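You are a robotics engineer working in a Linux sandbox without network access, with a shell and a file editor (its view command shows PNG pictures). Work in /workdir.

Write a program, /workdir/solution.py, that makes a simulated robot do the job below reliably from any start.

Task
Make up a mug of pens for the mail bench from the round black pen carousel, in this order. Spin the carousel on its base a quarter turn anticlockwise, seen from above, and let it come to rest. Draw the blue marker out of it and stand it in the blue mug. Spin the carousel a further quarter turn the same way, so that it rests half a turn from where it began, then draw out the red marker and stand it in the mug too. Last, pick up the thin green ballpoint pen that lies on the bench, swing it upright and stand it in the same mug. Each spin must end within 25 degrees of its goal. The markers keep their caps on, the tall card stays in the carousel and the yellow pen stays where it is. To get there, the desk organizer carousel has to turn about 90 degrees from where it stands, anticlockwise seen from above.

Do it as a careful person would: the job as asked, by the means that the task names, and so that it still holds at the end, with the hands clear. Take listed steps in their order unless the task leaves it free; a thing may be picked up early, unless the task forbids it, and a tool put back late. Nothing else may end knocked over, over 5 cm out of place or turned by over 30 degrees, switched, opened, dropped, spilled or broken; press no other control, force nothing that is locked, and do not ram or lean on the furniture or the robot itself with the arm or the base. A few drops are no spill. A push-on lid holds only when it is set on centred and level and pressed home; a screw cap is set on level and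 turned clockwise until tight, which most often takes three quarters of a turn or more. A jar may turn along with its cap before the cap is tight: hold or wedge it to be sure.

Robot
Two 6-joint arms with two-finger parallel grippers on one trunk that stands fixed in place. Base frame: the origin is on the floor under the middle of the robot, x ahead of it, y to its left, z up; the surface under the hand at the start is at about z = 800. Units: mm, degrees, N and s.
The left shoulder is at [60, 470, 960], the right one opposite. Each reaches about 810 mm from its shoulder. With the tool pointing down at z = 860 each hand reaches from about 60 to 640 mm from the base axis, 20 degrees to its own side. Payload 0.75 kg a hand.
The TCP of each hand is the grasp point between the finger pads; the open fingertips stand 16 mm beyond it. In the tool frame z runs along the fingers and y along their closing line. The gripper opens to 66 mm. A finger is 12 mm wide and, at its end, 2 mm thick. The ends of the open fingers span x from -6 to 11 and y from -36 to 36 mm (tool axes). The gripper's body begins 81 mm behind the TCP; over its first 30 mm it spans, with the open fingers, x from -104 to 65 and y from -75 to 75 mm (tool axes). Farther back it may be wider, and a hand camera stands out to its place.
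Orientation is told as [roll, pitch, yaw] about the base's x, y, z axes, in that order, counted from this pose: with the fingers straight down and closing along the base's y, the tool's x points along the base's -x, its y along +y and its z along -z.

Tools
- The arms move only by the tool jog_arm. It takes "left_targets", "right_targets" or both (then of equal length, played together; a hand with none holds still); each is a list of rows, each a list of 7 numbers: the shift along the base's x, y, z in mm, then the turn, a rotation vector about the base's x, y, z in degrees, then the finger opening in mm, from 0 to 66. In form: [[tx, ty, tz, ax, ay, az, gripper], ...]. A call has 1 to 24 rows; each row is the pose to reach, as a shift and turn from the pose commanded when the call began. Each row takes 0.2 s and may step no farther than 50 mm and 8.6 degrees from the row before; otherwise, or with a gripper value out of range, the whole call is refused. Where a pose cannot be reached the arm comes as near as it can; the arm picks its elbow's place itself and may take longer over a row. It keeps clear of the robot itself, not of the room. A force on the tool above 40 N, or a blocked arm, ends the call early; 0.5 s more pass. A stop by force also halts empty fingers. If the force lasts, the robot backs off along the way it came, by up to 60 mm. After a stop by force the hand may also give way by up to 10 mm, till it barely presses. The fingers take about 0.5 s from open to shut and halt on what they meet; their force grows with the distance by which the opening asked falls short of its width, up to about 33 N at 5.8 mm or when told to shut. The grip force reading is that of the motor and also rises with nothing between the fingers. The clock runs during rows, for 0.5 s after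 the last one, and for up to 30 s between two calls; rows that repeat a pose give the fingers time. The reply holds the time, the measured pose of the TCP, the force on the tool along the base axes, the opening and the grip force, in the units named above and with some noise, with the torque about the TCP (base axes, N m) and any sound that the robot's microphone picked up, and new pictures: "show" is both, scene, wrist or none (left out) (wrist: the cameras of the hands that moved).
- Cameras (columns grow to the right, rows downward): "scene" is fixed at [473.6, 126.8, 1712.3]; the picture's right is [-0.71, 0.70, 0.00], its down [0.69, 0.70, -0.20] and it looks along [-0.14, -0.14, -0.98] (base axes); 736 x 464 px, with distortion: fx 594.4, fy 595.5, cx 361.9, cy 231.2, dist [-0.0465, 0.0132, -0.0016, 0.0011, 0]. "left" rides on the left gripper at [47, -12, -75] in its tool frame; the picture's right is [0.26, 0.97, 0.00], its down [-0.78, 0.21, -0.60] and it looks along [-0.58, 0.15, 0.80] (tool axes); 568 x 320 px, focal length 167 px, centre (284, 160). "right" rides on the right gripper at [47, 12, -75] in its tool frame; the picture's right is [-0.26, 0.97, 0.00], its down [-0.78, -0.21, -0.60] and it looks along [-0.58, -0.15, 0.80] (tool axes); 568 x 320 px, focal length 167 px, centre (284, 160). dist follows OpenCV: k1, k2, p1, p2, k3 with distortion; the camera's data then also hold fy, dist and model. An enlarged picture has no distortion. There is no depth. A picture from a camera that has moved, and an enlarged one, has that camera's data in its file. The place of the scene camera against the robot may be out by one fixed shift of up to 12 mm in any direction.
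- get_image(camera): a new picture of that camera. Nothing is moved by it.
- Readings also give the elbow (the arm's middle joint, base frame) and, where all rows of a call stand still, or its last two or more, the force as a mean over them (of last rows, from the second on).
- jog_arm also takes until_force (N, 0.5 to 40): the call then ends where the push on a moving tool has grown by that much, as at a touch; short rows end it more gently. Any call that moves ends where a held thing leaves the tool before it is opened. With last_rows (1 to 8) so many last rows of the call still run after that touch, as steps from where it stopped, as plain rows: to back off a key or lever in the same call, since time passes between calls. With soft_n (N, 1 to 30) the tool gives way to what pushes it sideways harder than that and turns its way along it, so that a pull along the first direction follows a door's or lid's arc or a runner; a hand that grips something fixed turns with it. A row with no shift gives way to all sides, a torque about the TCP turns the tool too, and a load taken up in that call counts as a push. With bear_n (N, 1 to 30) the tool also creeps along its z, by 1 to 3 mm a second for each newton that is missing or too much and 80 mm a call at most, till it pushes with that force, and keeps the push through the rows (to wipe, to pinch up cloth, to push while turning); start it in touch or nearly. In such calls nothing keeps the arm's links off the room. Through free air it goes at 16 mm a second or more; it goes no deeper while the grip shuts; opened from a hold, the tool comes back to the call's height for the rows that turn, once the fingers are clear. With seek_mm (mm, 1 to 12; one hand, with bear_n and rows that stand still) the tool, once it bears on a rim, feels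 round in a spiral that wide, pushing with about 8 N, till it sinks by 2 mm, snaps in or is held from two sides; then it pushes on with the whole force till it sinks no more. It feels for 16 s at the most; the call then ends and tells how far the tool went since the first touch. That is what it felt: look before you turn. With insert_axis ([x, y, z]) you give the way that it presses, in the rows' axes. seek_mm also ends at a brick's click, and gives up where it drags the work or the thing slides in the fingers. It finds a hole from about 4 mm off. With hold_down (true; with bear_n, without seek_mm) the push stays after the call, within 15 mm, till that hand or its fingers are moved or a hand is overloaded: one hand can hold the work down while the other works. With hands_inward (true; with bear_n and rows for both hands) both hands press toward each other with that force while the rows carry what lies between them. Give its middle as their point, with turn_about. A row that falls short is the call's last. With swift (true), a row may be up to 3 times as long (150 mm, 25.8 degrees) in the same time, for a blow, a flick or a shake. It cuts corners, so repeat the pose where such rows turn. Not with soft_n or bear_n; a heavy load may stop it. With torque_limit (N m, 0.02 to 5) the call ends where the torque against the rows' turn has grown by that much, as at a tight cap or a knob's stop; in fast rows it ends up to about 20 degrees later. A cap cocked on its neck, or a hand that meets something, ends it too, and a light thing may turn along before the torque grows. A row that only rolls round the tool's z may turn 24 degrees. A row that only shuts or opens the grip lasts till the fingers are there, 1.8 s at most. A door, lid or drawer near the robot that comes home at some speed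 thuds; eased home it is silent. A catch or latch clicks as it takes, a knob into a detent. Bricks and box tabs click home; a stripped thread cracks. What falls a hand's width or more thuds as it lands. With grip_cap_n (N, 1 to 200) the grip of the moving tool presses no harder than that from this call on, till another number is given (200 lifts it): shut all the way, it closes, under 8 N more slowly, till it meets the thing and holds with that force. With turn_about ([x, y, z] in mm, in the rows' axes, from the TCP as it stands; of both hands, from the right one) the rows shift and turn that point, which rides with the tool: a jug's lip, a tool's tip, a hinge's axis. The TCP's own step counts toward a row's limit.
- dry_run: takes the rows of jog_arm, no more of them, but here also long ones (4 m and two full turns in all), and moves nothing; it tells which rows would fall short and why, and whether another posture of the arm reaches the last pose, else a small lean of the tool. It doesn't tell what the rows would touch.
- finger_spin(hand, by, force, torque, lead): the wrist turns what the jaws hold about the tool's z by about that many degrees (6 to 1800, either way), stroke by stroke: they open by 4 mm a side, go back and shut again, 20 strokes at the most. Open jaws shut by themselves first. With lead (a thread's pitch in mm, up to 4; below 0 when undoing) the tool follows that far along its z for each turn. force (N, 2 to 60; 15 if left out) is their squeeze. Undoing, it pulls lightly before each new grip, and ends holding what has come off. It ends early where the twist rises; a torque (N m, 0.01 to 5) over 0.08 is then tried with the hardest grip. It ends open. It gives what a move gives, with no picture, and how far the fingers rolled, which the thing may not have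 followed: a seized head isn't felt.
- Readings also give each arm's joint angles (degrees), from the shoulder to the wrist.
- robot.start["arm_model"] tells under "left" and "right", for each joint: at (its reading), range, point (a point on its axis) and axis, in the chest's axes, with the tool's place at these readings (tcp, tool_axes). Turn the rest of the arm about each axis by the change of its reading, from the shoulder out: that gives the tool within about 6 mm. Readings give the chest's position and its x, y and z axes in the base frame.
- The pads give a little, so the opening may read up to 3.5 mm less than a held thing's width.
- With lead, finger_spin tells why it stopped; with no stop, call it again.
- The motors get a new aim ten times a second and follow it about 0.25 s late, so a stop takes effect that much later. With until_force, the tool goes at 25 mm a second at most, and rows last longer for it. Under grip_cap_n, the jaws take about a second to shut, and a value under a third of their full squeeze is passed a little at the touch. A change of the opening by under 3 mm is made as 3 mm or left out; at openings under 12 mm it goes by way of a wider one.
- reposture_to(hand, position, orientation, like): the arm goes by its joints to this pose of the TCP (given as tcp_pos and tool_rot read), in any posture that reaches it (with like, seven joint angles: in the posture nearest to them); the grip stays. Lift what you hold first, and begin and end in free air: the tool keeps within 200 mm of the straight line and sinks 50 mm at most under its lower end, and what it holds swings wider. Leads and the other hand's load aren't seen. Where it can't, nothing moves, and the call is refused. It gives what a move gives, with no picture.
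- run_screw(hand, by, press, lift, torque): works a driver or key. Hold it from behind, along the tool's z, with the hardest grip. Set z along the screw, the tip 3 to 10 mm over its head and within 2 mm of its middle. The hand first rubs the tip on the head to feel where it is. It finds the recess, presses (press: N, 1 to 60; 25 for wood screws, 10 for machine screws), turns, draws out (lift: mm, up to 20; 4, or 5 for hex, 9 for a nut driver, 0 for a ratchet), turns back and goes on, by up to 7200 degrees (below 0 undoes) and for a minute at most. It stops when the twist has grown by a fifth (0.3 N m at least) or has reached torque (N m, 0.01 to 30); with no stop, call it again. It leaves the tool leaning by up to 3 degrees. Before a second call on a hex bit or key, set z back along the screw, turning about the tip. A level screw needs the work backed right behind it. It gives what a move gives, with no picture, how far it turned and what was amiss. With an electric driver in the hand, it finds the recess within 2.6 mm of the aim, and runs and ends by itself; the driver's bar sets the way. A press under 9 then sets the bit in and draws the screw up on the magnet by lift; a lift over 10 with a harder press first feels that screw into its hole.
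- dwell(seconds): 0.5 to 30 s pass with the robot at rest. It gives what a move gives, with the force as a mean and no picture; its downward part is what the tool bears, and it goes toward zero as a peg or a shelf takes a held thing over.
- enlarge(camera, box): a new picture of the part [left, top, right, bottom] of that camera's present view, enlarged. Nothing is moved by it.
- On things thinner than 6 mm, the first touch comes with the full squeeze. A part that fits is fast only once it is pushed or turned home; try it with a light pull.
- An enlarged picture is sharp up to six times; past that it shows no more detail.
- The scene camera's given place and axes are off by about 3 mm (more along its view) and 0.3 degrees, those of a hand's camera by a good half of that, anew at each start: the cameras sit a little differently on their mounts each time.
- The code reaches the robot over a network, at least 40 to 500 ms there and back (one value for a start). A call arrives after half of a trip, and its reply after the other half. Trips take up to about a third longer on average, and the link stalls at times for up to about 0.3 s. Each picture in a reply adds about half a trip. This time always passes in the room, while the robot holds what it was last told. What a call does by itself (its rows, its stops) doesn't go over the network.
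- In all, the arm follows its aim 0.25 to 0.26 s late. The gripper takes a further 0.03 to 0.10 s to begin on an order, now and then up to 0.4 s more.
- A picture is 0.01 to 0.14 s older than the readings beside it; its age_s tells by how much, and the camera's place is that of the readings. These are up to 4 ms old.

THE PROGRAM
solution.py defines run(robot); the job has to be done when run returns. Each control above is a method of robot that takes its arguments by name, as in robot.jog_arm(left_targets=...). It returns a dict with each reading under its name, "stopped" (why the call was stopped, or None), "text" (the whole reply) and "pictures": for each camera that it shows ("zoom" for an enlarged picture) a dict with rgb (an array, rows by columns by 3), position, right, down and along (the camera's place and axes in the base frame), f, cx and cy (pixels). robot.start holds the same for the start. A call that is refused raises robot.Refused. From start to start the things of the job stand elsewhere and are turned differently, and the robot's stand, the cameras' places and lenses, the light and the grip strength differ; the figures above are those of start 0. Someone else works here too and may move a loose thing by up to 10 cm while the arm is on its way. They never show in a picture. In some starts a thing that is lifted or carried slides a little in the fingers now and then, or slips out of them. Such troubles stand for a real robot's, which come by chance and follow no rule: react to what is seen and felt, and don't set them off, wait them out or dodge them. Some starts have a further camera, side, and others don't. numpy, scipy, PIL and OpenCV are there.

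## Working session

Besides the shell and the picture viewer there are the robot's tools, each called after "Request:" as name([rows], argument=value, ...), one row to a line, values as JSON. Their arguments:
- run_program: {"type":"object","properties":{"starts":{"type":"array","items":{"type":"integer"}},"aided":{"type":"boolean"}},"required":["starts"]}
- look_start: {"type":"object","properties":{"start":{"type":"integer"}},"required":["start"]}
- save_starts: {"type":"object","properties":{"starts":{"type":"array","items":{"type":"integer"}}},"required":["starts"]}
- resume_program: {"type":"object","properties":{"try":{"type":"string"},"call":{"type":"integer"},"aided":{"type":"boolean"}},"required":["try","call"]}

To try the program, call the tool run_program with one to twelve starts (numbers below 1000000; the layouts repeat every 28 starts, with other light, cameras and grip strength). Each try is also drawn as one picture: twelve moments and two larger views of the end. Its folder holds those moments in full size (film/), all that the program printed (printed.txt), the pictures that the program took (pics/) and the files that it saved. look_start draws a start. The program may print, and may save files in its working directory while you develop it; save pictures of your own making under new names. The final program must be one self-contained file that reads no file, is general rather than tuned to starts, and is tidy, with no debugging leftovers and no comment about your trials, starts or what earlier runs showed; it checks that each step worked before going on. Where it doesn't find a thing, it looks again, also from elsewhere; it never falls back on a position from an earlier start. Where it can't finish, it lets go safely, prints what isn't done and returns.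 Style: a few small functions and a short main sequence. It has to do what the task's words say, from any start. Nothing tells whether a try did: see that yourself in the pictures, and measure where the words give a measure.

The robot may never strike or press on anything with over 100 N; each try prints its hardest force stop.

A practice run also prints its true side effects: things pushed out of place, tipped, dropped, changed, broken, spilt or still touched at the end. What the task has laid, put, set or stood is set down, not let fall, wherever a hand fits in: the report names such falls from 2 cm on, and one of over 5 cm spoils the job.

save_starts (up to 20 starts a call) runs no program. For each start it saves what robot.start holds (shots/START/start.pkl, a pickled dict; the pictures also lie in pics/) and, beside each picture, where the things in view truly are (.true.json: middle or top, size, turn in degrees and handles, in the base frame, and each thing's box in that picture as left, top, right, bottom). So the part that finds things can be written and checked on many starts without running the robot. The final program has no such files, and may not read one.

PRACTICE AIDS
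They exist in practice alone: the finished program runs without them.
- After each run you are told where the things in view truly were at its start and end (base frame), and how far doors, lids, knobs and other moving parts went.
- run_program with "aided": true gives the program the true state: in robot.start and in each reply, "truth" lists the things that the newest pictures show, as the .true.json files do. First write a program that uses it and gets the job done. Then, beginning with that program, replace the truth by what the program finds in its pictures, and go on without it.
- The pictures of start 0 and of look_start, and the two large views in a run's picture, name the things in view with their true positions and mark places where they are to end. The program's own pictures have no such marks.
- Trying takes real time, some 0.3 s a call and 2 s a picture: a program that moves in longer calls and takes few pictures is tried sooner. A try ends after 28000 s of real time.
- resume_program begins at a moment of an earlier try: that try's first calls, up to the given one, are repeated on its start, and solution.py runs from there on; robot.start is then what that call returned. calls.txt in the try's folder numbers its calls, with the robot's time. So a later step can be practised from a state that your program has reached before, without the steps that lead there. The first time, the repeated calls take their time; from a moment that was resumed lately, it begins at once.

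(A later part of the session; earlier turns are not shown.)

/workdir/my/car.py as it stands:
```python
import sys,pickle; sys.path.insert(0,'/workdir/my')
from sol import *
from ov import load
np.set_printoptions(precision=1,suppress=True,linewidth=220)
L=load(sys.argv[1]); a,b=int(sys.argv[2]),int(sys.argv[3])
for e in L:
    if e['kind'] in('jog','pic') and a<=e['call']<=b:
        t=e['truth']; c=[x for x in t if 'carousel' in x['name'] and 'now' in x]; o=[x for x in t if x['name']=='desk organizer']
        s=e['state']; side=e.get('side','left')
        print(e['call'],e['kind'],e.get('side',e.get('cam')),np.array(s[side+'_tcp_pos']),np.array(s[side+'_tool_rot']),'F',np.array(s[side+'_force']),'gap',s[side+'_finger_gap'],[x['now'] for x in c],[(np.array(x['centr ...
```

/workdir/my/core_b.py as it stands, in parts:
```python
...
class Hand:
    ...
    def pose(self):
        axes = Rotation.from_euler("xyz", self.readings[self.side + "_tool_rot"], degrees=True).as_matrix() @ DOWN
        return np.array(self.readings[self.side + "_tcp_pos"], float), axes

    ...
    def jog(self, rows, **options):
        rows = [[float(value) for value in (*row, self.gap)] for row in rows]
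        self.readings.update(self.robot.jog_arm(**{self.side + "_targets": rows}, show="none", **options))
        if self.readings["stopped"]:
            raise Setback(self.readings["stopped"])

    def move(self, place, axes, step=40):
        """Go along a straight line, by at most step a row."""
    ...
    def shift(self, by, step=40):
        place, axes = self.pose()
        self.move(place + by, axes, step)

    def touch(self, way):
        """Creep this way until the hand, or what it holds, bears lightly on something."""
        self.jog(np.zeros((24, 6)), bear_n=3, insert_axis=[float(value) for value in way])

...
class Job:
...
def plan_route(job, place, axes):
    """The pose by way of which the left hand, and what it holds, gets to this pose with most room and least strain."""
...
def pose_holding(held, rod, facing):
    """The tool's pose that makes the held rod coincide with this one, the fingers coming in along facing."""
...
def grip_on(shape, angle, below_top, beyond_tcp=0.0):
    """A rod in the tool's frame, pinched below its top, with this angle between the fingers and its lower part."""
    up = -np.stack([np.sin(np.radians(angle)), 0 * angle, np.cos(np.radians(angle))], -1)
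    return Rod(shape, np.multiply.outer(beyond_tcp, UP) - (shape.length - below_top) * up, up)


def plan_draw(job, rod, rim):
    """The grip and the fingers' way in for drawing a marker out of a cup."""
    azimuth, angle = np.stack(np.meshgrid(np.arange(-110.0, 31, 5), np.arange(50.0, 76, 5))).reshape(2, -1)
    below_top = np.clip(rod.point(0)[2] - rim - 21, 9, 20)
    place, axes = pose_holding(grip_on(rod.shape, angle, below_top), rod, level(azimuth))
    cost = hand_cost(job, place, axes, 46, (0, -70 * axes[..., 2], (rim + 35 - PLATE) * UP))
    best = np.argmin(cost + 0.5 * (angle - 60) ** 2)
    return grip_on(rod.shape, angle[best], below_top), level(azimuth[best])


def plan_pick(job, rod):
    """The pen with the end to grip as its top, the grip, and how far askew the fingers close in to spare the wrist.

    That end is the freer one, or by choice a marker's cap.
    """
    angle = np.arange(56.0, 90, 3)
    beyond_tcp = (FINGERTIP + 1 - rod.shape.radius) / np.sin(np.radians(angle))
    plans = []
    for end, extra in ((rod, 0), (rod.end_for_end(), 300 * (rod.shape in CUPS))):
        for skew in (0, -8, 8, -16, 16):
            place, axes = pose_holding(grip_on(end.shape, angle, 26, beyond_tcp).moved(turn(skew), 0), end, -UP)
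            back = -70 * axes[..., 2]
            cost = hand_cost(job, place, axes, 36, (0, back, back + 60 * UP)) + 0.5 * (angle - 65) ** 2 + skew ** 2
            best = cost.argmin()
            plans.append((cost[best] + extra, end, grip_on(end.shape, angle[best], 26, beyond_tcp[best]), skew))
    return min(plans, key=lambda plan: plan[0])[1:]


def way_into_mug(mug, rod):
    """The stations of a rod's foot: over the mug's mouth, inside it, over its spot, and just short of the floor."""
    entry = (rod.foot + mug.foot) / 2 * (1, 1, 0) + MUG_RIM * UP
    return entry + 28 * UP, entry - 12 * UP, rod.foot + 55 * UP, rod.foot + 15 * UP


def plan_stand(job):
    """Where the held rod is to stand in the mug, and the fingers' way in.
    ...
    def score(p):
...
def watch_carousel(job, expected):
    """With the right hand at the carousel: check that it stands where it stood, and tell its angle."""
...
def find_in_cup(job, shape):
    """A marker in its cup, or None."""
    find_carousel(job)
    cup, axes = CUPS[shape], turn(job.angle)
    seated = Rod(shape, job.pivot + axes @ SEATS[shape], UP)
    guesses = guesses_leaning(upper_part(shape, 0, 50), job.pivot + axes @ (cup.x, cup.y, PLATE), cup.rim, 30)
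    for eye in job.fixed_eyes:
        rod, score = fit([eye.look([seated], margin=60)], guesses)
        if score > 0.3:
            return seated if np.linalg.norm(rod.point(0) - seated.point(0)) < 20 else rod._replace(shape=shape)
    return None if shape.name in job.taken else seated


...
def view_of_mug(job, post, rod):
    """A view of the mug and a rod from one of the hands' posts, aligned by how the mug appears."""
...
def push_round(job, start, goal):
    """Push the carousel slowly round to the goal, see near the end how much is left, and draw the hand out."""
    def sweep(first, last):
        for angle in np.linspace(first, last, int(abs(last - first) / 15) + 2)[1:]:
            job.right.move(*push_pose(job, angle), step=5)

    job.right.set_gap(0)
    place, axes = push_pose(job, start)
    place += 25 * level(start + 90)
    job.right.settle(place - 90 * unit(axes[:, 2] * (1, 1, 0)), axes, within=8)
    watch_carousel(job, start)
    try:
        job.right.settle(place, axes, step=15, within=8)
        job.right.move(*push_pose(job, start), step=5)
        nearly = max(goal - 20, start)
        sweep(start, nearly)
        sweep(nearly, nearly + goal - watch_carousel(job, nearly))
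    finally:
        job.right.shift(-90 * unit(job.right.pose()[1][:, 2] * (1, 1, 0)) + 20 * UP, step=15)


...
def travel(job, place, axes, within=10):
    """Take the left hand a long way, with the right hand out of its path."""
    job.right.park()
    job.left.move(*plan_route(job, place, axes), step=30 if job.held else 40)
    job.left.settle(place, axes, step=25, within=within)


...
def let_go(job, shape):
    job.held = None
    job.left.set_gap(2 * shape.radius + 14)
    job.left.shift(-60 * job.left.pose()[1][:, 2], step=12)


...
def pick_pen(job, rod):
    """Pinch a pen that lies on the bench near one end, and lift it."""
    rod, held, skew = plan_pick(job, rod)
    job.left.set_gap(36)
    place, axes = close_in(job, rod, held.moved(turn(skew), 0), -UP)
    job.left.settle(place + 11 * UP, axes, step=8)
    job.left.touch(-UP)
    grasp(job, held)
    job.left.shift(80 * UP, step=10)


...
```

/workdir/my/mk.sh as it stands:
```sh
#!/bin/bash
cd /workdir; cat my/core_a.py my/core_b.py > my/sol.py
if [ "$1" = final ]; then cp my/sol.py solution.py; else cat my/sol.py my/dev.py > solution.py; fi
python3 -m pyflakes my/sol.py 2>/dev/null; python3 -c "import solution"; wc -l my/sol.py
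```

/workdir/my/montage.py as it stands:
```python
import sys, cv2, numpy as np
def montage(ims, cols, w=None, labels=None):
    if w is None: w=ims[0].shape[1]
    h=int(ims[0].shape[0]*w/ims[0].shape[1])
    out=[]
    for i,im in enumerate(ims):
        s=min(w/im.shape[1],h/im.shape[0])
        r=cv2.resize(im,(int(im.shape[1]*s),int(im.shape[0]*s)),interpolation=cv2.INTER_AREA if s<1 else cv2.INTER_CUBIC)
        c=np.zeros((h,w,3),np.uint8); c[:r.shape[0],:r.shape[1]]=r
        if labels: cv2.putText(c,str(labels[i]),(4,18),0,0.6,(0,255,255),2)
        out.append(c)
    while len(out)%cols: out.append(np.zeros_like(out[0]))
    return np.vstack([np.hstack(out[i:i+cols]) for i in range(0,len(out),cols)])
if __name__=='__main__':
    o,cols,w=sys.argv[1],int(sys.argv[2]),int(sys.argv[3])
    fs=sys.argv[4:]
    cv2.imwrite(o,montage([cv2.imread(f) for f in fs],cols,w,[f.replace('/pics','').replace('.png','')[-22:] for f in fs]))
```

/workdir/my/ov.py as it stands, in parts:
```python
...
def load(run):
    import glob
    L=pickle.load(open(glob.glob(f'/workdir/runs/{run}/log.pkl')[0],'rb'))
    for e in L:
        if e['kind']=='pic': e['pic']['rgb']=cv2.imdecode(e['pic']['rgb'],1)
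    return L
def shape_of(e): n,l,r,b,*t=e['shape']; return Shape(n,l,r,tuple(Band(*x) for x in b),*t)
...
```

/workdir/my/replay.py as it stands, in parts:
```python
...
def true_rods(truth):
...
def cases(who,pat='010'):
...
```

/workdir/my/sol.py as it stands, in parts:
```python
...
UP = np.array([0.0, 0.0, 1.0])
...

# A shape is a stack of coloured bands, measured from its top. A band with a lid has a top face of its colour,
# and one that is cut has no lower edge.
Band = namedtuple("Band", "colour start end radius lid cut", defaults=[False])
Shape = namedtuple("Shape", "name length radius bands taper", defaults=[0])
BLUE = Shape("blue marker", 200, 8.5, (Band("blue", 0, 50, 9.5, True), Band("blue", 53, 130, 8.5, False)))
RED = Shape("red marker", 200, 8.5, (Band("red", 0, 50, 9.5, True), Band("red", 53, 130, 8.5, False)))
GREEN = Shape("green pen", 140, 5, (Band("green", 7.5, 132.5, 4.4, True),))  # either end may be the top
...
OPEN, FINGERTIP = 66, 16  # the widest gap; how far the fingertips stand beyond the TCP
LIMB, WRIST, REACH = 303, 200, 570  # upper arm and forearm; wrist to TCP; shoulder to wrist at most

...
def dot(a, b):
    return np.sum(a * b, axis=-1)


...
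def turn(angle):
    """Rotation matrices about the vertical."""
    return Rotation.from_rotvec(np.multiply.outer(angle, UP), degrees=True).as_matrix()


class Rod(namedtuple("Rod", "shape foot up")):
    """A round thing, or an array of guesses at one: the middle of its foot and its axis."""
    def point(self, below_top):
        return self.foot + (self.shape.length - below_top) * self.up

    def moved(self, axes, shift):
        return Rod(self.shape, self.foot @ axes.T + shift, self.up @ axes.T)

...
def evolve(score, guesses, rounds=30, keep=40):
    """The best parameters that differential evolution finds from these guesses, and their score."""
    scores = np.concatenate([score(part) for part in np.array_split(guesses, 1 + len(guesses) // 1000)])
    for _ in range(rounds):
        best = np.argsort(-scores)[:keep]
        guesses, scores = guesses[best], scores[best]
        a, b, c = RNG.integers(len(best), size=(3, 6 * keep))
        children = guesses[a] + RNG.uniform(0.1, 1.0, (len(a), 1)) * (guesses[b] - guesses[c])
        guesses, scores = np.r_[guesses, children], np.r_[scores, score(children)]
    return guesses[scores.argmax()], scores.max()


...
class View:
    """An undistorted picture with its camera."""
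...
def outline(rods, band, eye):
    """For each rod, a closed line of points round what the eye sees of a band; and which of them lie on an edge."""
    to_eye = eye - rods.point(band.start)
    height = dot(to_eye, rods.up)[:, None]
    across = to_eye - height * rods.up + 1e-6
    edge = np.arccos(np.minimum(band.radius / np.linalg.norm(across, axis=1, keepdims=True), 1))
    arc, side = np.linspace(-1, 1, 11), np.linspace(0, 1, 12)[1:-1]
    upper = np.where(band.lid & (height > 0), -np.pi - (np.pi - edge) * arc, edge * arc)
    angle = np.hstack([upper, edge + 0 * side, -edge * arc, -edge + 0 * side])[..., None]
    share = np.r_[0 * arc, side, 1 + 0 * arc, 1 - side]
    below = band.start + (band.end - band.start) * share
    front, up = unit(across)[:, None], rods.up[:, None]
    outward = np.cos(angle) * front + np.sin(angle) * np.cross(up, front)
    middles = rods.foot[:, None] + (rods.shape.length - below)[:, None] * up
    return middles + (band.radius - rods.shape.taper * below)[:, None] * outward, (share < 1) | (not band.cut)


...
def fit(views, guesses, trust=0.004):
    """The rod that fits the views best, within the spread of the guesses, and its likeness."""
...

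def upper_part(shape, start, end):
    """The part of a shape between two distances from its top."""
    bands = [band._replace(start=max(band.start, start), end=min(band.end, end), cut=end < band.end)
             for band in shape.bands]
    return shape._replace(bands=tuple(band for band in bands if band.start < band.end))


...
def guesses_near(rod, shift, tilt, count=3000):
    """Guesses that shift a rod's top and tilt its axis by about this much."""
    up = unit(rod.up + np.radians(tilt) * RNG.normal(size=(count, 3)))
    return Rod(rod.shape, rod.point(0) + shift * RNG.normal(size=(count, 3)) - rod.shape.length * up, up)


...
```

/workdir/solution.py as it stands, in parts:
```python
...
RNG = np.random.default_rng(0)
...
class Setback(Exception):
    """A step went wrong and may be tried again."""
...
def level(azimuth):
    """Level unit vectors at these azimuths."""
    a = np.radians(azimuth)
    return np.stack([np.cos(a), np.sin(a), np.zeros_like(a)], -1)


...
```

```bash
cd /workdir; OMP_NUM_THREADS=1 python3 my/car.py 016_start480022 205 216 | cut -c1-110; OMP_NUM_THREADS=1 python3 my/ov.py 016_start480022 3 189 205 207 222 224 226; python3 - <<'E'
import sys; sys.path.insert(0,'/workdir/my')
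from replay import *
L=load('016_start480022')
for e in L:
    if e['kind']=='jog' and 208<=e['call']<=215: print(e['call'],[(t[0],t[1],100*t[2]) for t in true_rods(e['truth']) if t[0]!='marker' and t[1][1]>100],[t['yaw'] for t in e['truth'] if t['name']=='mug'])
E
```

```text
205 pic right [ 507.2  296.8 1021.6] [ -3.5 -54.8   1.1] F [-9.1  4.1 -0.7] gap 8.2 [187.9] [(array([580., -30
206 jog right [ 297.8   30.9 1013.6] [  0.6 -38.1  60.9] F [ 1.4  6.3 -7.2] gap 66.0 [187.9] [(array([580., -3
207 pic right [ 507.2  296.7 1021.6] [ -3.5 -54.8   1.1] F [-8.1  4.8  0. ] gap 8.2 [187.9] [(array([580., -30
208 jog left [509.3 298.2 986.5] [ -5.2 -57.2   1.8] F [ 1.5 -2.8  5.9] gap 8.2 [187.9] [(array([580., -30., 8
209 jog left [507.1 299.9 976.1] [ -5.  -56.2   2.2] F [2.4 1.4 3.1] gap 8.2 [187.9] [(array([580., -30., 810.
210 jog left [499.1 308.3 961.1] [ -4.  -56.1   1.2] F [-0.1  0.4  1.8] gap 8.2 [187.9] [(array([580., -30., 8
211 jog left [500.9 306.4 922.1] [ -4.6 -56.1   1.3] F [ 1.4 -1.4  6.5] gap 8.2 [187.9] [(array([580., -30., 8
212 jog left [502.  306.5 922. ] [ -4.9 -56.9   1.6] F [ 1.9 -2.1  9.9] gap 8.2 [187.9] [(array([580., -30., 8
213 jog left [500.9 307.  916.1] [ -4.3 -56.2   1.2] F [ 2.4 -0.8  4.2] gap 24.3 [187.9] [(array([580., -30., 
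214 jog left [452.5 311.4 939.5] [ -3.2 -54.9   0.5] F [13.3 -4.8 -4.2] gap 24.3 [187.9] [(array([580., -30., 
215 jog left [ 450.2  311.8 1043.8] [ -2.3 -54.4  -0.3] F [  0.6   1.3 -10.4] gap 24.3 [187.9] [(array([580., 
216 jog right [ 259.7 -402.4 1118.6] [ -0.1 -21.5  10.1] F [ 4.8  4.2 -2.9] gap 66.0 [187.9] [(array([580., -3
208 [('pen', array([507., 292., 944.]), array([13.8,  1.9, 99. ])), ('mug', array([504.8, 286.2, 800. ]), array([  0.,   0., 100.]))] [164.0, 164.0]
209 [('pen', array([504., 294., 934.]), array([15.5,  1.9, 98.8])), ('mug', array([504.8, 286.2, 800. ]), array([  0.,   0., 100.]))] [164.0, 164.0]
210 [('pen', array([495., 303., 918.]), array([17.3,  0.9, 98.5])), ('mug', array([504.8, 286.2, 800. ]), array([  0.,   0., 100.]))] [164.0, 164.0]
211 [('pen', array([495., 303., 877.]), array([17.3,  1.5, 98.5])), ('mug', array([503.8, 286.2, 800. ]), array([  0.,   0., 100.]))] [164.0, 164.0]
212 [('pen', array([496., 304., 877.]), array([17.3,  1.8, 98.5])), ('mug', array([503.8, 286.2, 800. ]), array([  0.,   0., 100.]))] [164.0, 164.0]
213 [('pen', array([511., 308., 874.]), array([38.5,  6.8, 92.1])), ('mug', array([503.8, 286.2, 800. ]), array([  0.,   0., 100.]))] [164.0, 164.0]
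214 [('pen', array([503., 319., 874.]), array([31.3, 17.4, 93.4])), ('mug', array([504.5, 294.7, 800. ]), array([  0.,   0., 100.]))] [179.0, 179.0]
215 [('pen', array([503., 319., 874.]), array([31.3, 17.4, 93.4])), ('mug', array([504.5, 294.7, 800. ]), array([  0.,   0., 100.]))] [179.0, 179.0]
```

View /tmp/ov.png

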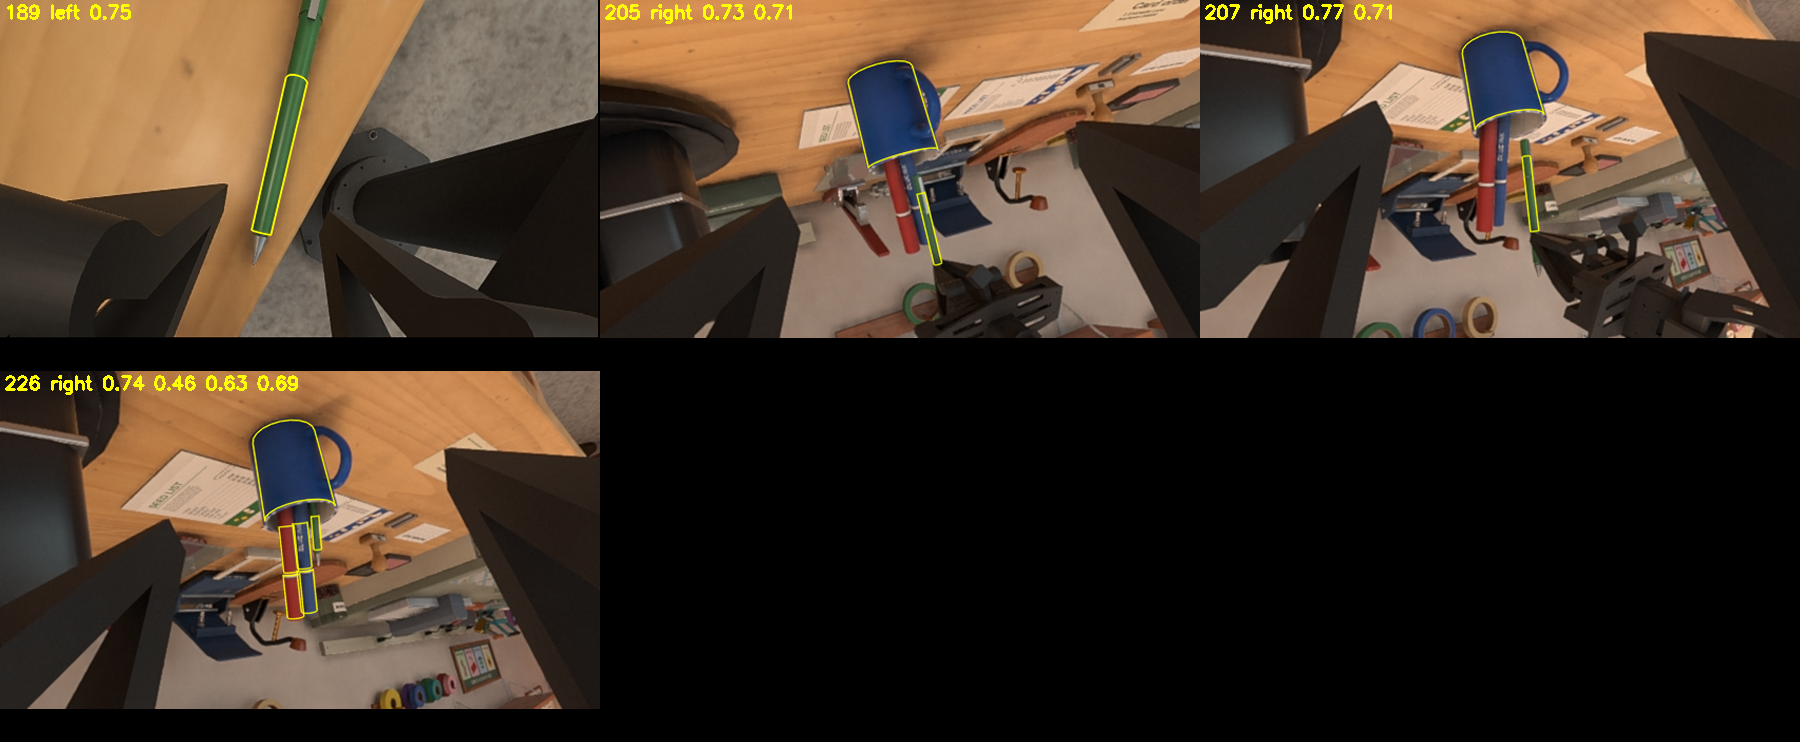

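```bash
cd /workdir; grep -n "push_round\|angle" runs/016_start47/printed.txt | sed -n 5,14p; OMP_NUM_THREADS=1 python3 my/car.py 016_start47 80 100 | grep "right" | cut -c1-170; cat my/t_sight.py | head -40
```

```text
11:  [25] angle 88 true [87.8]
19:  [36] angle 88 true [87.8]
62:  [79] angle 88 true [87.8]
63:  [79] t=145.1 >push_round
65:  [82] angle 88 true [87.8]
67:  [90] angle 152 true [150.2]
70:  [99] angle 167 true [167.2]
79:  [111] angle 167 true [167.2]
179:  [220] angle 164 true [167.2]
180:  [220] t=420.2 >push_round
80 jog right [ 261.4 -399.3 1119. ] [ -0.6 -21.6  10.7] F [ 1.   2.9 -4.4] gap 0.0 [87.8] []
81 jog right [ 427.5 -163.  1032.7] [  0.  -44.9  36.2] F [-10.1  -8.3  -3.1] gap 0.0 [87.8] [(array([580., -30., 810.]), 90.0)]
83 jog right [ 499.6 -102.  1032.5] [ -0.1 -45.2  36.9] F [-10.5  -7.5  -1.3] gap 0.0 [87.8] [(array([580., -30., 810.]), 90.0)]
84 jog right [ 525.8 -105.3 1033.1] [  0.3 -45.1  36.4] F [-15.1 -11.1  -5.3] gap 0.0 [91.7] [(array([580., -30., 810.]), 90.0)]
85 jog right [ 544.6 -116.2 1032.8] [  0.5 -45.1  40. ] F [-16.4  -9.8  -5.9] gap 0.0 [104.4] [(array([580., -30., 810.]), 90.0)]
86 jog right [ 563.8 -120.1 1033.3] [  0.  -44.8  45.1] F [-17.5  -9.8  -5.7] gap 0.0 [116.2] [(array([580., -30., 810.]), 90.0)]
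87 jog right [ 584.6 -120.3 1031.6] [  0.  -45.1  49.1] F [-20.1 -10.1  -5.8] gap 0.0 [128.0] [(array([580., -30., 810.]), 90.0)]
88 jog right [ 604.4 -115.8 1033.9] [  0.3 -45.1  53.7] F [-23.8 -10.4  -7.2] gap 0.0 [139.7] [(array([580., -30., 810.]), 90.0)]
89 jog right [ 621.6 -107.6 1036.4] [ -0.5 -53.3  58.6] F [-1.6 -1.1  4. ] gap 0.0 [150.2] [(array([580., -30., 810.]), 90.0)]
91 jog right [ 632.8  -96.1 1024.5] [  1.2 -60.4  60.9] F [-19.5  -8.1  -1.1] gap 0.0 [158.8] [(array([580., -30., 810.]), 90.0)]
92 jog right [ 646.1  -80.5 1025.5] [  0.3 -75.1  65.8] F [-18.8  -7.9   0.6] gap 0.0 [167.2] [(array([580., -30., 810.]), 90.0)]
93 jog right [ 613.6 -162.3 1027.7] [  4.2 -74.3  62.1] F [21.5  7.4 -2.3] gap 0.0 [167.2] [(array([580., -30., 810.]), 90.0)]
94 jog right [ 257.3 -399.9 1122.2] [ -1.4 -20.3  12.2] F [ 2.7  0.3 -8.4] gap 0.0 [167.2] []
95 jog right [ 259.9 -401.3 1106.4] [ -0.1 -20.8  10.4] F [5.6 5.  9.2] gap 0.0 [167.2] []
96 jog right [ 259.7 -401.4 1106.3] [  0.2 -20.9   9.7] F [2.5 3.2 6.5] gap 65.7 [167.2] []
from replay import *
import inspect
src=inspect.getsource(sol.likeness).replace("np.where(shown, 1, 0.2)","np.where(shown, 1, 1) * np.where(ENDS, EW if band.radius < 20 else 1, 1)")
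sol.ENDS=np.r_[np.ones(11),np.zeros(10),np.ones(11),np.zeros(10)]>0
exec(src,sol.__dict__)
W1=Shape("mug",95,39,(Band("blue",1,91,38.5,False),),0.04)
W2=Shape("mug",95,39,(Band("blue",2,90,38,False),),0.04)
V={'now':(MUG_WALL,1),'W1':(W1,1),'W1 e3':(W1,3),'W2 e3':(W2,3)}
names=list(V)[int(sys.argv[1])::2]; R={k:{'marker':[],'pen':[]} for k in names}
for i,(run,e,pics,mug,bel) in enumerate(cases('sight_held_rod')):
    shape=shape_of(e); kind=shape.name.split()[-1]
    if i%3 and kind=='marker': continue
    c=[t for t in true_rods(pics[-1]['truth'])+true_rods(pics[0]['truth']) if t[0]==kind]
    mid=e['foot']+e['up']*shape.length/2
    if not c: continue
    t=min(c,key=lambda t:np.linalg.norm(t[1]-mid))
    if kind=='pen':
        u=t[2]; u=max([u,-u,u*(1,1,-1),-u*(1,1,-1)],key=lambda x:x@e['up']); foot=t[1]-70*u
    else: foot=t[1]
    if np.linalg.norm(foot-e['foot'])>60: continue
    for k in names:
        sol.EW=V[k][1]; views=[View(p['pic']) for p in pics]
        for v in views: register(v,mug,V[k][0])
        rod,s=sol.fit(views,guesses_near(Rod(shape,e['mean'][0]+mug-bel,e['mean'][1]),10,4,4000))
        R[k][kind].append(np.r_[rod.foot-foot,100*s])
for k in names:
  for kind in R[k]:
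    A=np.array(R[k][kind]); print(k,kind,len(A),'mean',A.mean(0),'sd',A.std(0),'max',np.abs(A).max(0),'min s',A[:,3].min(), A[:,2].round() if kind=='pen' else '')
```

```bash
cd /workdir; python3 - <<'E'
def sub(path, pairs):
    s=open(path).read()
    for a,b in pairs:
        assert s.count(a)==1,(s.count(a),a)
        s=s.replace(a,b)
    open(path,'w').write(s)
sub('my/core_a.py',[
('''# A shape is a stack of coloured bands, measured from its top. A band with a lid has a top face of its colour,
# and one that is cut has no lower edge.
Band = namedtuple("Band", "colour start end radius lid cut", defaults=[False])
''','''# A shape is a stack of coloured bands, measured from its top. A band with a lid has a top face of its colour;
# one that is cut from a longer band lacks an edge at its start (0) or its end (1).
Band = namedtuple("Band", "colour start end radius lid cuts", defaults=[()])
'''),
("(share < 1) | (not band.cut)","~np.isin(share, band.cuts)"),
('''    bands = [band._replace(start=max(band.start, start), end=min(band.end, end), cut=end < band.end)
             for band in shape.bands]
''','''    bands = [band._replace(start=max(band.start, start), end=min(band.end, end),
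                           cuts=tuple(np.flatnonzero([start > band.start, end < band.end]))) for band in shape.bands]
'''),
('''def upper_part(shape, start, end):''','''def part_of(shape, start, end):'''),
('''        for part in np.array_split''' if False else '''np.concatenate([score(part) for part in np.array_split(guesses''','''np.concatenate([score(batch) for batch in np.array_split(guesses'''),
])
s=open('my/core_b.py').read().replace('upper_part(','part_of('); open('my/core_b.py','w').write(s)
sub('my/core_b.py',[
('''part_of(expected.shape, expected.shape.length + dot(job.held.foot, job.held.up) + 12, 999)''','''part_of(expected.shape, PEN_GRIP + 10, expected.shape.length)'''),
('''np.clip(rod.point(0)[2] - rim - 21, 9, 20)''','''np.clip(rod.point(0)[2] - rim - 24, 6, 20)'''),
('''grip_on(end.shape, angle, 26, beyond_tcp).moved(turn(skew), 0), end, -UP)''','''grip_on(end.shape, angle, PEN_GRIP, beyond_tcp).moved(turn(skew), 0), end, -UP)'''),
('''grip_on(end.shape, angle[best], 26, beyond_tcp[best])''','''grip_on(end.shape, angle[best], PEN_GRIP, beyond_tcp[best])'''),
('''    job.left.shift(-60 * job.left.pose()[1][:, 2], step=12)
''','''    job.left.shift(45 * UP - 25 * job.left.pose()[1][:, 2], step=12)
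'''),
('''        nearly = max(goal - 20, start)
        sweep(start, nearly)
        sweep(nearly, nearly + goal - watch_carousel(job, nearly))
''','''        pushed = max(goal - 20, start)
        sweep(start, pushed)
        for _ in range(3):
            left = goal - watch_carousel(job, min(pushed, goal))
            if left < 6:
                break
            sweep(pushed, pushed + left)
            pushed += left
'''),
])
sub('my/core_a.py',[
('''LIMB, WRIST, REACH''','''PEN_GRIP = 22  # how far from its end a lying pen is pinched
LIMB, WRIST, REACH'''),
])
E
my/mk.sh; awk 'length>120' my/sol.py
cat > my/t_sight2.py <<'E'
from replay import *
R={}
for pat in sys.argv[1:]:
  for i,(run,e,pics,mug,bel) in enumerate(cases('sight_held_rod',pat)):
    shape=shape_of(e); kind=shape.name.split()[-1]
    c=[t for t in true_rods(pics[-1]['truth'])+true_rods(pics[0]['truth']) if t[0]==kind]
    mid=e['foot']+e['up']*shape.length/2
    if not c: continue
    t=min(c,key=lambda t:np.linalg.norm(t[1]-mid))
    if kind=='pen':
        u=t[2]; u=max([u,-u,u*(1,1,-1),-u*(1,1,-1)],key=lambda x:x@e['up']); foot=t[1]-70*u
    else: foot=t[1]
    if np.linalg.norm(foot-e['foot'])>60: continue
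    views=[View(p['pic']) for p in pics]
    for v,(eye,axes) in zip(views,e['cams']): v.eye,v.axes=eye,axes
    full={s.name:s for s in (BLUE,RED,GREEN)}[shape.name]; first=foot[2]>965
    rod,s=sol.fit(views,guesses_near(Rod(part_of(full,32,999),*e['mean']),*((16,9) if first else (7,3)),8000))
    R.setdefault(run,[]).append(f"{shape.name[0]}{'1' if first else '2'} {(e['foot']-foot)[2]:.0f}>{(rod.foot-foot)[2]:.0f}(xy {np.linalg.norm((rod.foot-e['foot'])[:2]):.0f} s{100*s:.0f})")
for k in R: print(k,' '.join(R[k]))
E
cd my; (OMP_NUM_THREADS=1 python3 t_sight2.py 016 > /tmp/s1.txt &  OMP_NUM_THREADS=1 python3 t_sight2.py 015 > /tmp/s2.txt; wait); cat /tmp/s1.txt /tmp/s2.txt
```

```text
917 my/sol.py
016_start1003 b1 8>7(xy 1 s72) b2 3>2(xy 0 s72) r1 4>4(xy 2 s69) r2 3>3(xy 0 s73) g1 5>15(xy 2 s72) g2 11>3(xy 2 s66)
016_start20417 b1 9>9(xy 0 s70) b2 5>5(xy 0 s68) r1 14>14(xy 3 s65) r2 7>6(xy 1 s68) g1 8>8(xy 0 s75) g2 10>8(xy 1 s70)
016_start21 b1 3>2(xy 0 s67) b2 4>4(xy 0 s73) b2 4>4(xy 0 s72) r1 -1>-1(xy 1 s63) r2 3>4(xy 4 s69) r2 5>5(xy 4 s70) g1 7>7(xy 0 s77) g2 2>2(xy 0 s75)
016_start27 b1 11>11(xy 0 s69) b2 4>5(xy 2 s71) r1 6>12(xy 14 s68) r2 5>5(xy 0 s76) r2 6>6(xy 0 s74) r2 8>8(xy 0 s70) g1 13>12(xy 0 s83) g2 13>14(xy 0 s76) g2 13>12(xy 0 s74)
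016_start301288 b1 9>9(xy 1 s65) b2 6>6(xy 0 s71) b2 7>7(xy 1 s69) r1 11>10(xy 1 s69) r2 4>4(xy 1 s73) r2 2>4(xy 2 s74) g1 8>8(xy 0 s83) g2 12>11(xy 1 s78)
016_start43 b1 13>13(xy 1 s68) b2 4>5(xy 1 s74) b2 8>8(xy 0 s74) r1 11>11(xy 1 s67) r2 6>6(xy 0 s75) r2 6>6(xy 0 s75) g1 2>5(xy 13 s67) g2 2>2(xy 1 s64) g2 -0>6(xy 1 s66)
016_start47 b1 6>6(xy 0 s75) b2 3>3(xy 0 s74) r1 3>3(xy 0 s63) r2 3>3(xy 1 s76) r2 4>4(xy 1 s78) g1 10>11(xy 1 s80) g2 13>11(xy 1 s73)
016_start480022 b1 24>24(xy 0 s58) b2 7>10(xy 2 s60) r1 8>8(xy 0 s65) r2 11>10(xy 0 s73) g1 7>5(xy 1 s76) g2 14>-3(xy 2 s74)
016_start5150 b1 7>7(xy 1 s63) b2 4>4(xy 1 s74) b2 5>5(xy 0 s74) r1 7>7(xy 1 s67) r2 3>3(xy 1 s76) r2 2>3(xy 2 s76) r2 5>5(xy 0 s77) g1 -1>5(xy 1 s83) g2 -3>-1(xy 1 s84)
016_start64123 b1 12>12(xy 0 s64) b2 4>5(xy 0 s66) r1 8>8(xy 2 s63) r2 4>3(xy 1 s70) r2 3>3(xy 0 s72) g1 7>12(xy 1 s82) g2 8>8(xy 0 s82)
016_start777001 b1 13>13(xy 0 s70) b2 4>4(xy 0 s75) b2 5>5(xy 1 s72) r1 9>9(xy 1 s67) r2 5>5(xy 0 s73) g1 16>16(xy 0 s80) g2 12>11(xy 0 s77)
016_start912345 b1 2>2(xy 0 s64) b2 5>5(xy 0 s69) b2 5>5(xy 1 s69) r1 7>7(xy 0 s65) r2 7>7(xy 2 s73) r2 5>5(xy 1 s74) g1 5>10(xy 1 s81) g2 1>11(xy 0 s81)
015_start21 b1 6>6(xy 1 s66) b2 5>5(xy 1 s72) b2 2>2(xy 0 s72) r1 4>4(xy 0 s63) r2 3>3(xy 2 s69) r2 4>4(xy 3 s70) g1 12>12(xy 1 s78) g2 8>9(xy 0 s70) g2 8>8(xy 0 s70)
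015_start22 b1 17>17(xy 3 s65) b2 6>8(xy 3 s68) b2 8>8(xy 0 s70) b2 6>6(xy 2 s66) r1 14>14(xy 3 s70) r2 7>6(xy 1 s72) g1 3>2(xy 0 s86) g2 -1>-1(xy 0 s88)
015_start23 b1 10>10(xy 0 s67) b2 5>5(xy 0 s69) b2 5>5(xy 1 s69) r1 10>10(xy 4 s64) r2 5>5(xy 0 s66) g1 -1>5(xy 2 s77) g2 -2>1(xy 1 s72)
015_start24 b1 19>19(xy 1 s65) b2 6>7(xy 0 s60) b2 2>6(xy 5 s65) r1 15>15(xy 1 s64) r2 5>5(xy 1 s69) g1 15>11(xy 0 s82) g2 10>11(xy 1 s74)
015_start25 b1 18>18(xy 0 s67) b2 6>6(xy 1 s68) r1 19>19(xy 1 s66) r2 5>5(xy 0 s79) r2 8>8(xy 1 s73) g1 12>18(xy 1 s81) g2 13>10(xy 0 s78)
015_start26 b1 10>10(xy 1 s65) b2 3>3(xy 4 s70) b2 3>3(xy 1 s73) r1 -2>11(xy 9 s67) r2 2>3(xy 3 s77) r2 4>4(xy 1 s78) g1 -2>5(xy 3 s82) g2 -3>-1(xy 1 s80) g2 -5>-5(xy 1 s79)
015_start27 b1 10>10(xy 0 s68) b2 7>6(xy 0 s72) r1 9>9(xy 2 s72) r2 5>5(xy 1 s76) g1 16>17(xy 0 s83) g2 10>10(xy 1 s78)
015_start43 b1 5>5(xy 1 s69) b2 5>5(xy 0 s72) b2 6>6(xy 1 s72) r1 4>4(xy 1 s72) r2 7>7(xy 1 s73) g1 2>2(xy 0 s81) g2 0>2(xy 0 s74) g2 0>-2(xy 2 s75)
015_start44 b1 12>12(xy 2 s71) b2 6>5(xy 0 s64) r1 14>14(xy 1 s68) r2 5>5(xy 0 s77) g1 -0>0(xy 1 s83) g2 5>0(xy 1 s85) g2 13>0(xy 1 s84)
015_start47 b1 8>8(xy 1 s68) b2 3>3(xy 0 s73) r1 8>8(xy 1 s66) r2 4>4(xy 2 s74) g1 12>12(xy 1 s87) g2 12>11(xy 0 s80)
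```

```bash
cd /workdir; python3 - <<'E'
s=open('my/core_b.py').read()
a='''    job.left.touch(-UP)
    let_go(job, goal.shape)
'''
b='''    job.left.touch(-UP)
    view_of_mug(job, "right", goal)  # it is still round the rod
    let_go(job, goal.shape)
'''
assert s.count(a)==1
open('my/core_b.py','w').write(s.replace(a,b))
E
cat > my/fault.py <<'E'

# ================= practice faults =================
_F = {'list': [], 'job': None}
def _pending(kind, name):
    for f in _F['list']:
        if f[:2] == (kind, name): _F['list'].remove(f); print('FAULT', f); return f
def _drop(job):
    job.left.robot.jog_arm(left_targets=[[0, 0, 0, 0, 0, 0, 40.0]] * 5, show='none')
    job.left.jog(np.zeros((5, 6)))
    raise Setback('(fault) slipped out')
_sim = stand_in_mug
def stand_in_mug(job):
    name = job.held.shape.name
    if _pending('slide', name):
        place = -dot(job.held.foot, job.held.up) * job.held.up + job.held.foot
        job.held = job.held.moved(Rotation.from_rotvec([0, 14, 0], degrees=True).as_matrix(), 7 * job.held.up)
    if _pending('mug', name):
        d = 85 * level(RNG.uniform(100, 170)); job.mug = job.mug._replace(foot=job.mug.foot + d); job.mug_seen = {k: v + d for k, v in job.mug_seen.items()}
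        job.in_mug = {k: r.moved(np.eye(3), d) for k, r in job.in_mug.items()}
    f = _pending('drop', name)
    if f:
        goal, facing = plan_stand(job); over = way_into_mug(job.mug, goal)[0]
        p, a = pose_holding(job.held, goal._replace(foot=over + 90 * UP), facing); via = plan_route(job, p, a)
        if f[2] == 1: job.left.move(*via, step=30)
        if f[2] == 2: travel(job, p, a)
        if f[2] == 3: job.left.shift(-110 * UP, step=15)
        _drop(job)
    return _sim(job)
_fob = find_on_bench
def find_on_bench(job, shape):
    rod = _fob(job, shape); f = _pending('moved', shape.name)
    return rod._replace(foot=rod.foot + f[2]) if f else rod
_fic = find_in_cup
def find_in_cup(job, shape):
    rod = _fic(job, shape); f = _pending('moved', shape.name)
    if f: job.pivot = job.pivot + f[2]; return rod._replace(foot=rod.foot + f[2])
    return rod
_B, _R, _G = BLUE.name, RED.name, GREEN.name
_PLANS = [[('drop', _B, 3), ('mug', _R), ('moved', _G, np.array([-20, 80, 0]))],
          [('drop', _B, 1), ('slide', _R), ('drop', _G, 0)],
          [('mug', _B), ('drop', _R, 3), ('slide', _G)],
          [('slide', _B), ('drop', _R, 1), ('mug', _G)],
          [('moved', _B, np.array([-60, 50, 0])), ('drop', _R, 2), ('drop', _G, 1)],
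          [('drop', _B, 0), ('moved', _R, np.array([-20, 40, 0])), ('drop', _G, 2)]]
_run2 = run
def run(robot):
    import os, re
    m = re.search(r'start(\d+)', os.getcwd())
    k = int(m.group(1)) if m else int(robot.start['left_tcp_pos'][0] * 10)
    _F['list'] = list(_PLANS[k % len(_PLANS)]); print('PLAN', bool(m), _F['list'])
    _run2(robot)
E
sed -i "s/^    k = int(m.group(1)) if m else int(robot.start\['left_tcp_pos'\]\[0\] \* 10)/    k = int(robot.start['left_tcp_pos'][0] * 10)/; /import os, re/d; /m = re.search/d; s/print('PLAN', bool(m), /print('PLAN', /" my/fault.py; tail -6 my/fault.py
my/mk.sh; cat my/fault.py >> solution.py; python3 - <<'E'
import pickle
for s in range(40):
    st=pickle.load(open(f'/workdir/shots/{s}/start.pkl','rb')); print(s,int(st['left_tcp_pos'][0]*10)%6,end=' | ')
E
```

```text
          [('drop', _B, 0), ('moved', _R, np.array([-20, 40, 0])), ('drop', _G, 2)]]
_run2 = run
def run(robot):
    k = int(robot.start['left_tcp_pos'][0] * 10)
    _F['list'] = list(_PLANS[k % len(_PLANS)]); print('PLAN', _F['list'])
    _run2(robot)
918 my/sol.py
0 3 | 1 5 | 2 2 | 3 5 | 4 5 | 5 4 | 6 2 | 7 2 | 8 2 | 9 3 | 10 0 | 11 1 | 12 4 | 13 0 | 14 1 | 15 4 | 16 5 | 17 5 | 18 3 | 19 5 | 20 1 | 21 2 | 22 4 | 23 4 | 24 5 | 25 2 | 26 0 | 27 1 | 28 4 | 29 4 | 30 1 | 31 1 | 32 0 | 33 0 | 34 1 | 35 5 | 36 2 | 37 0 | 38 5 | 39 3 | 
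```

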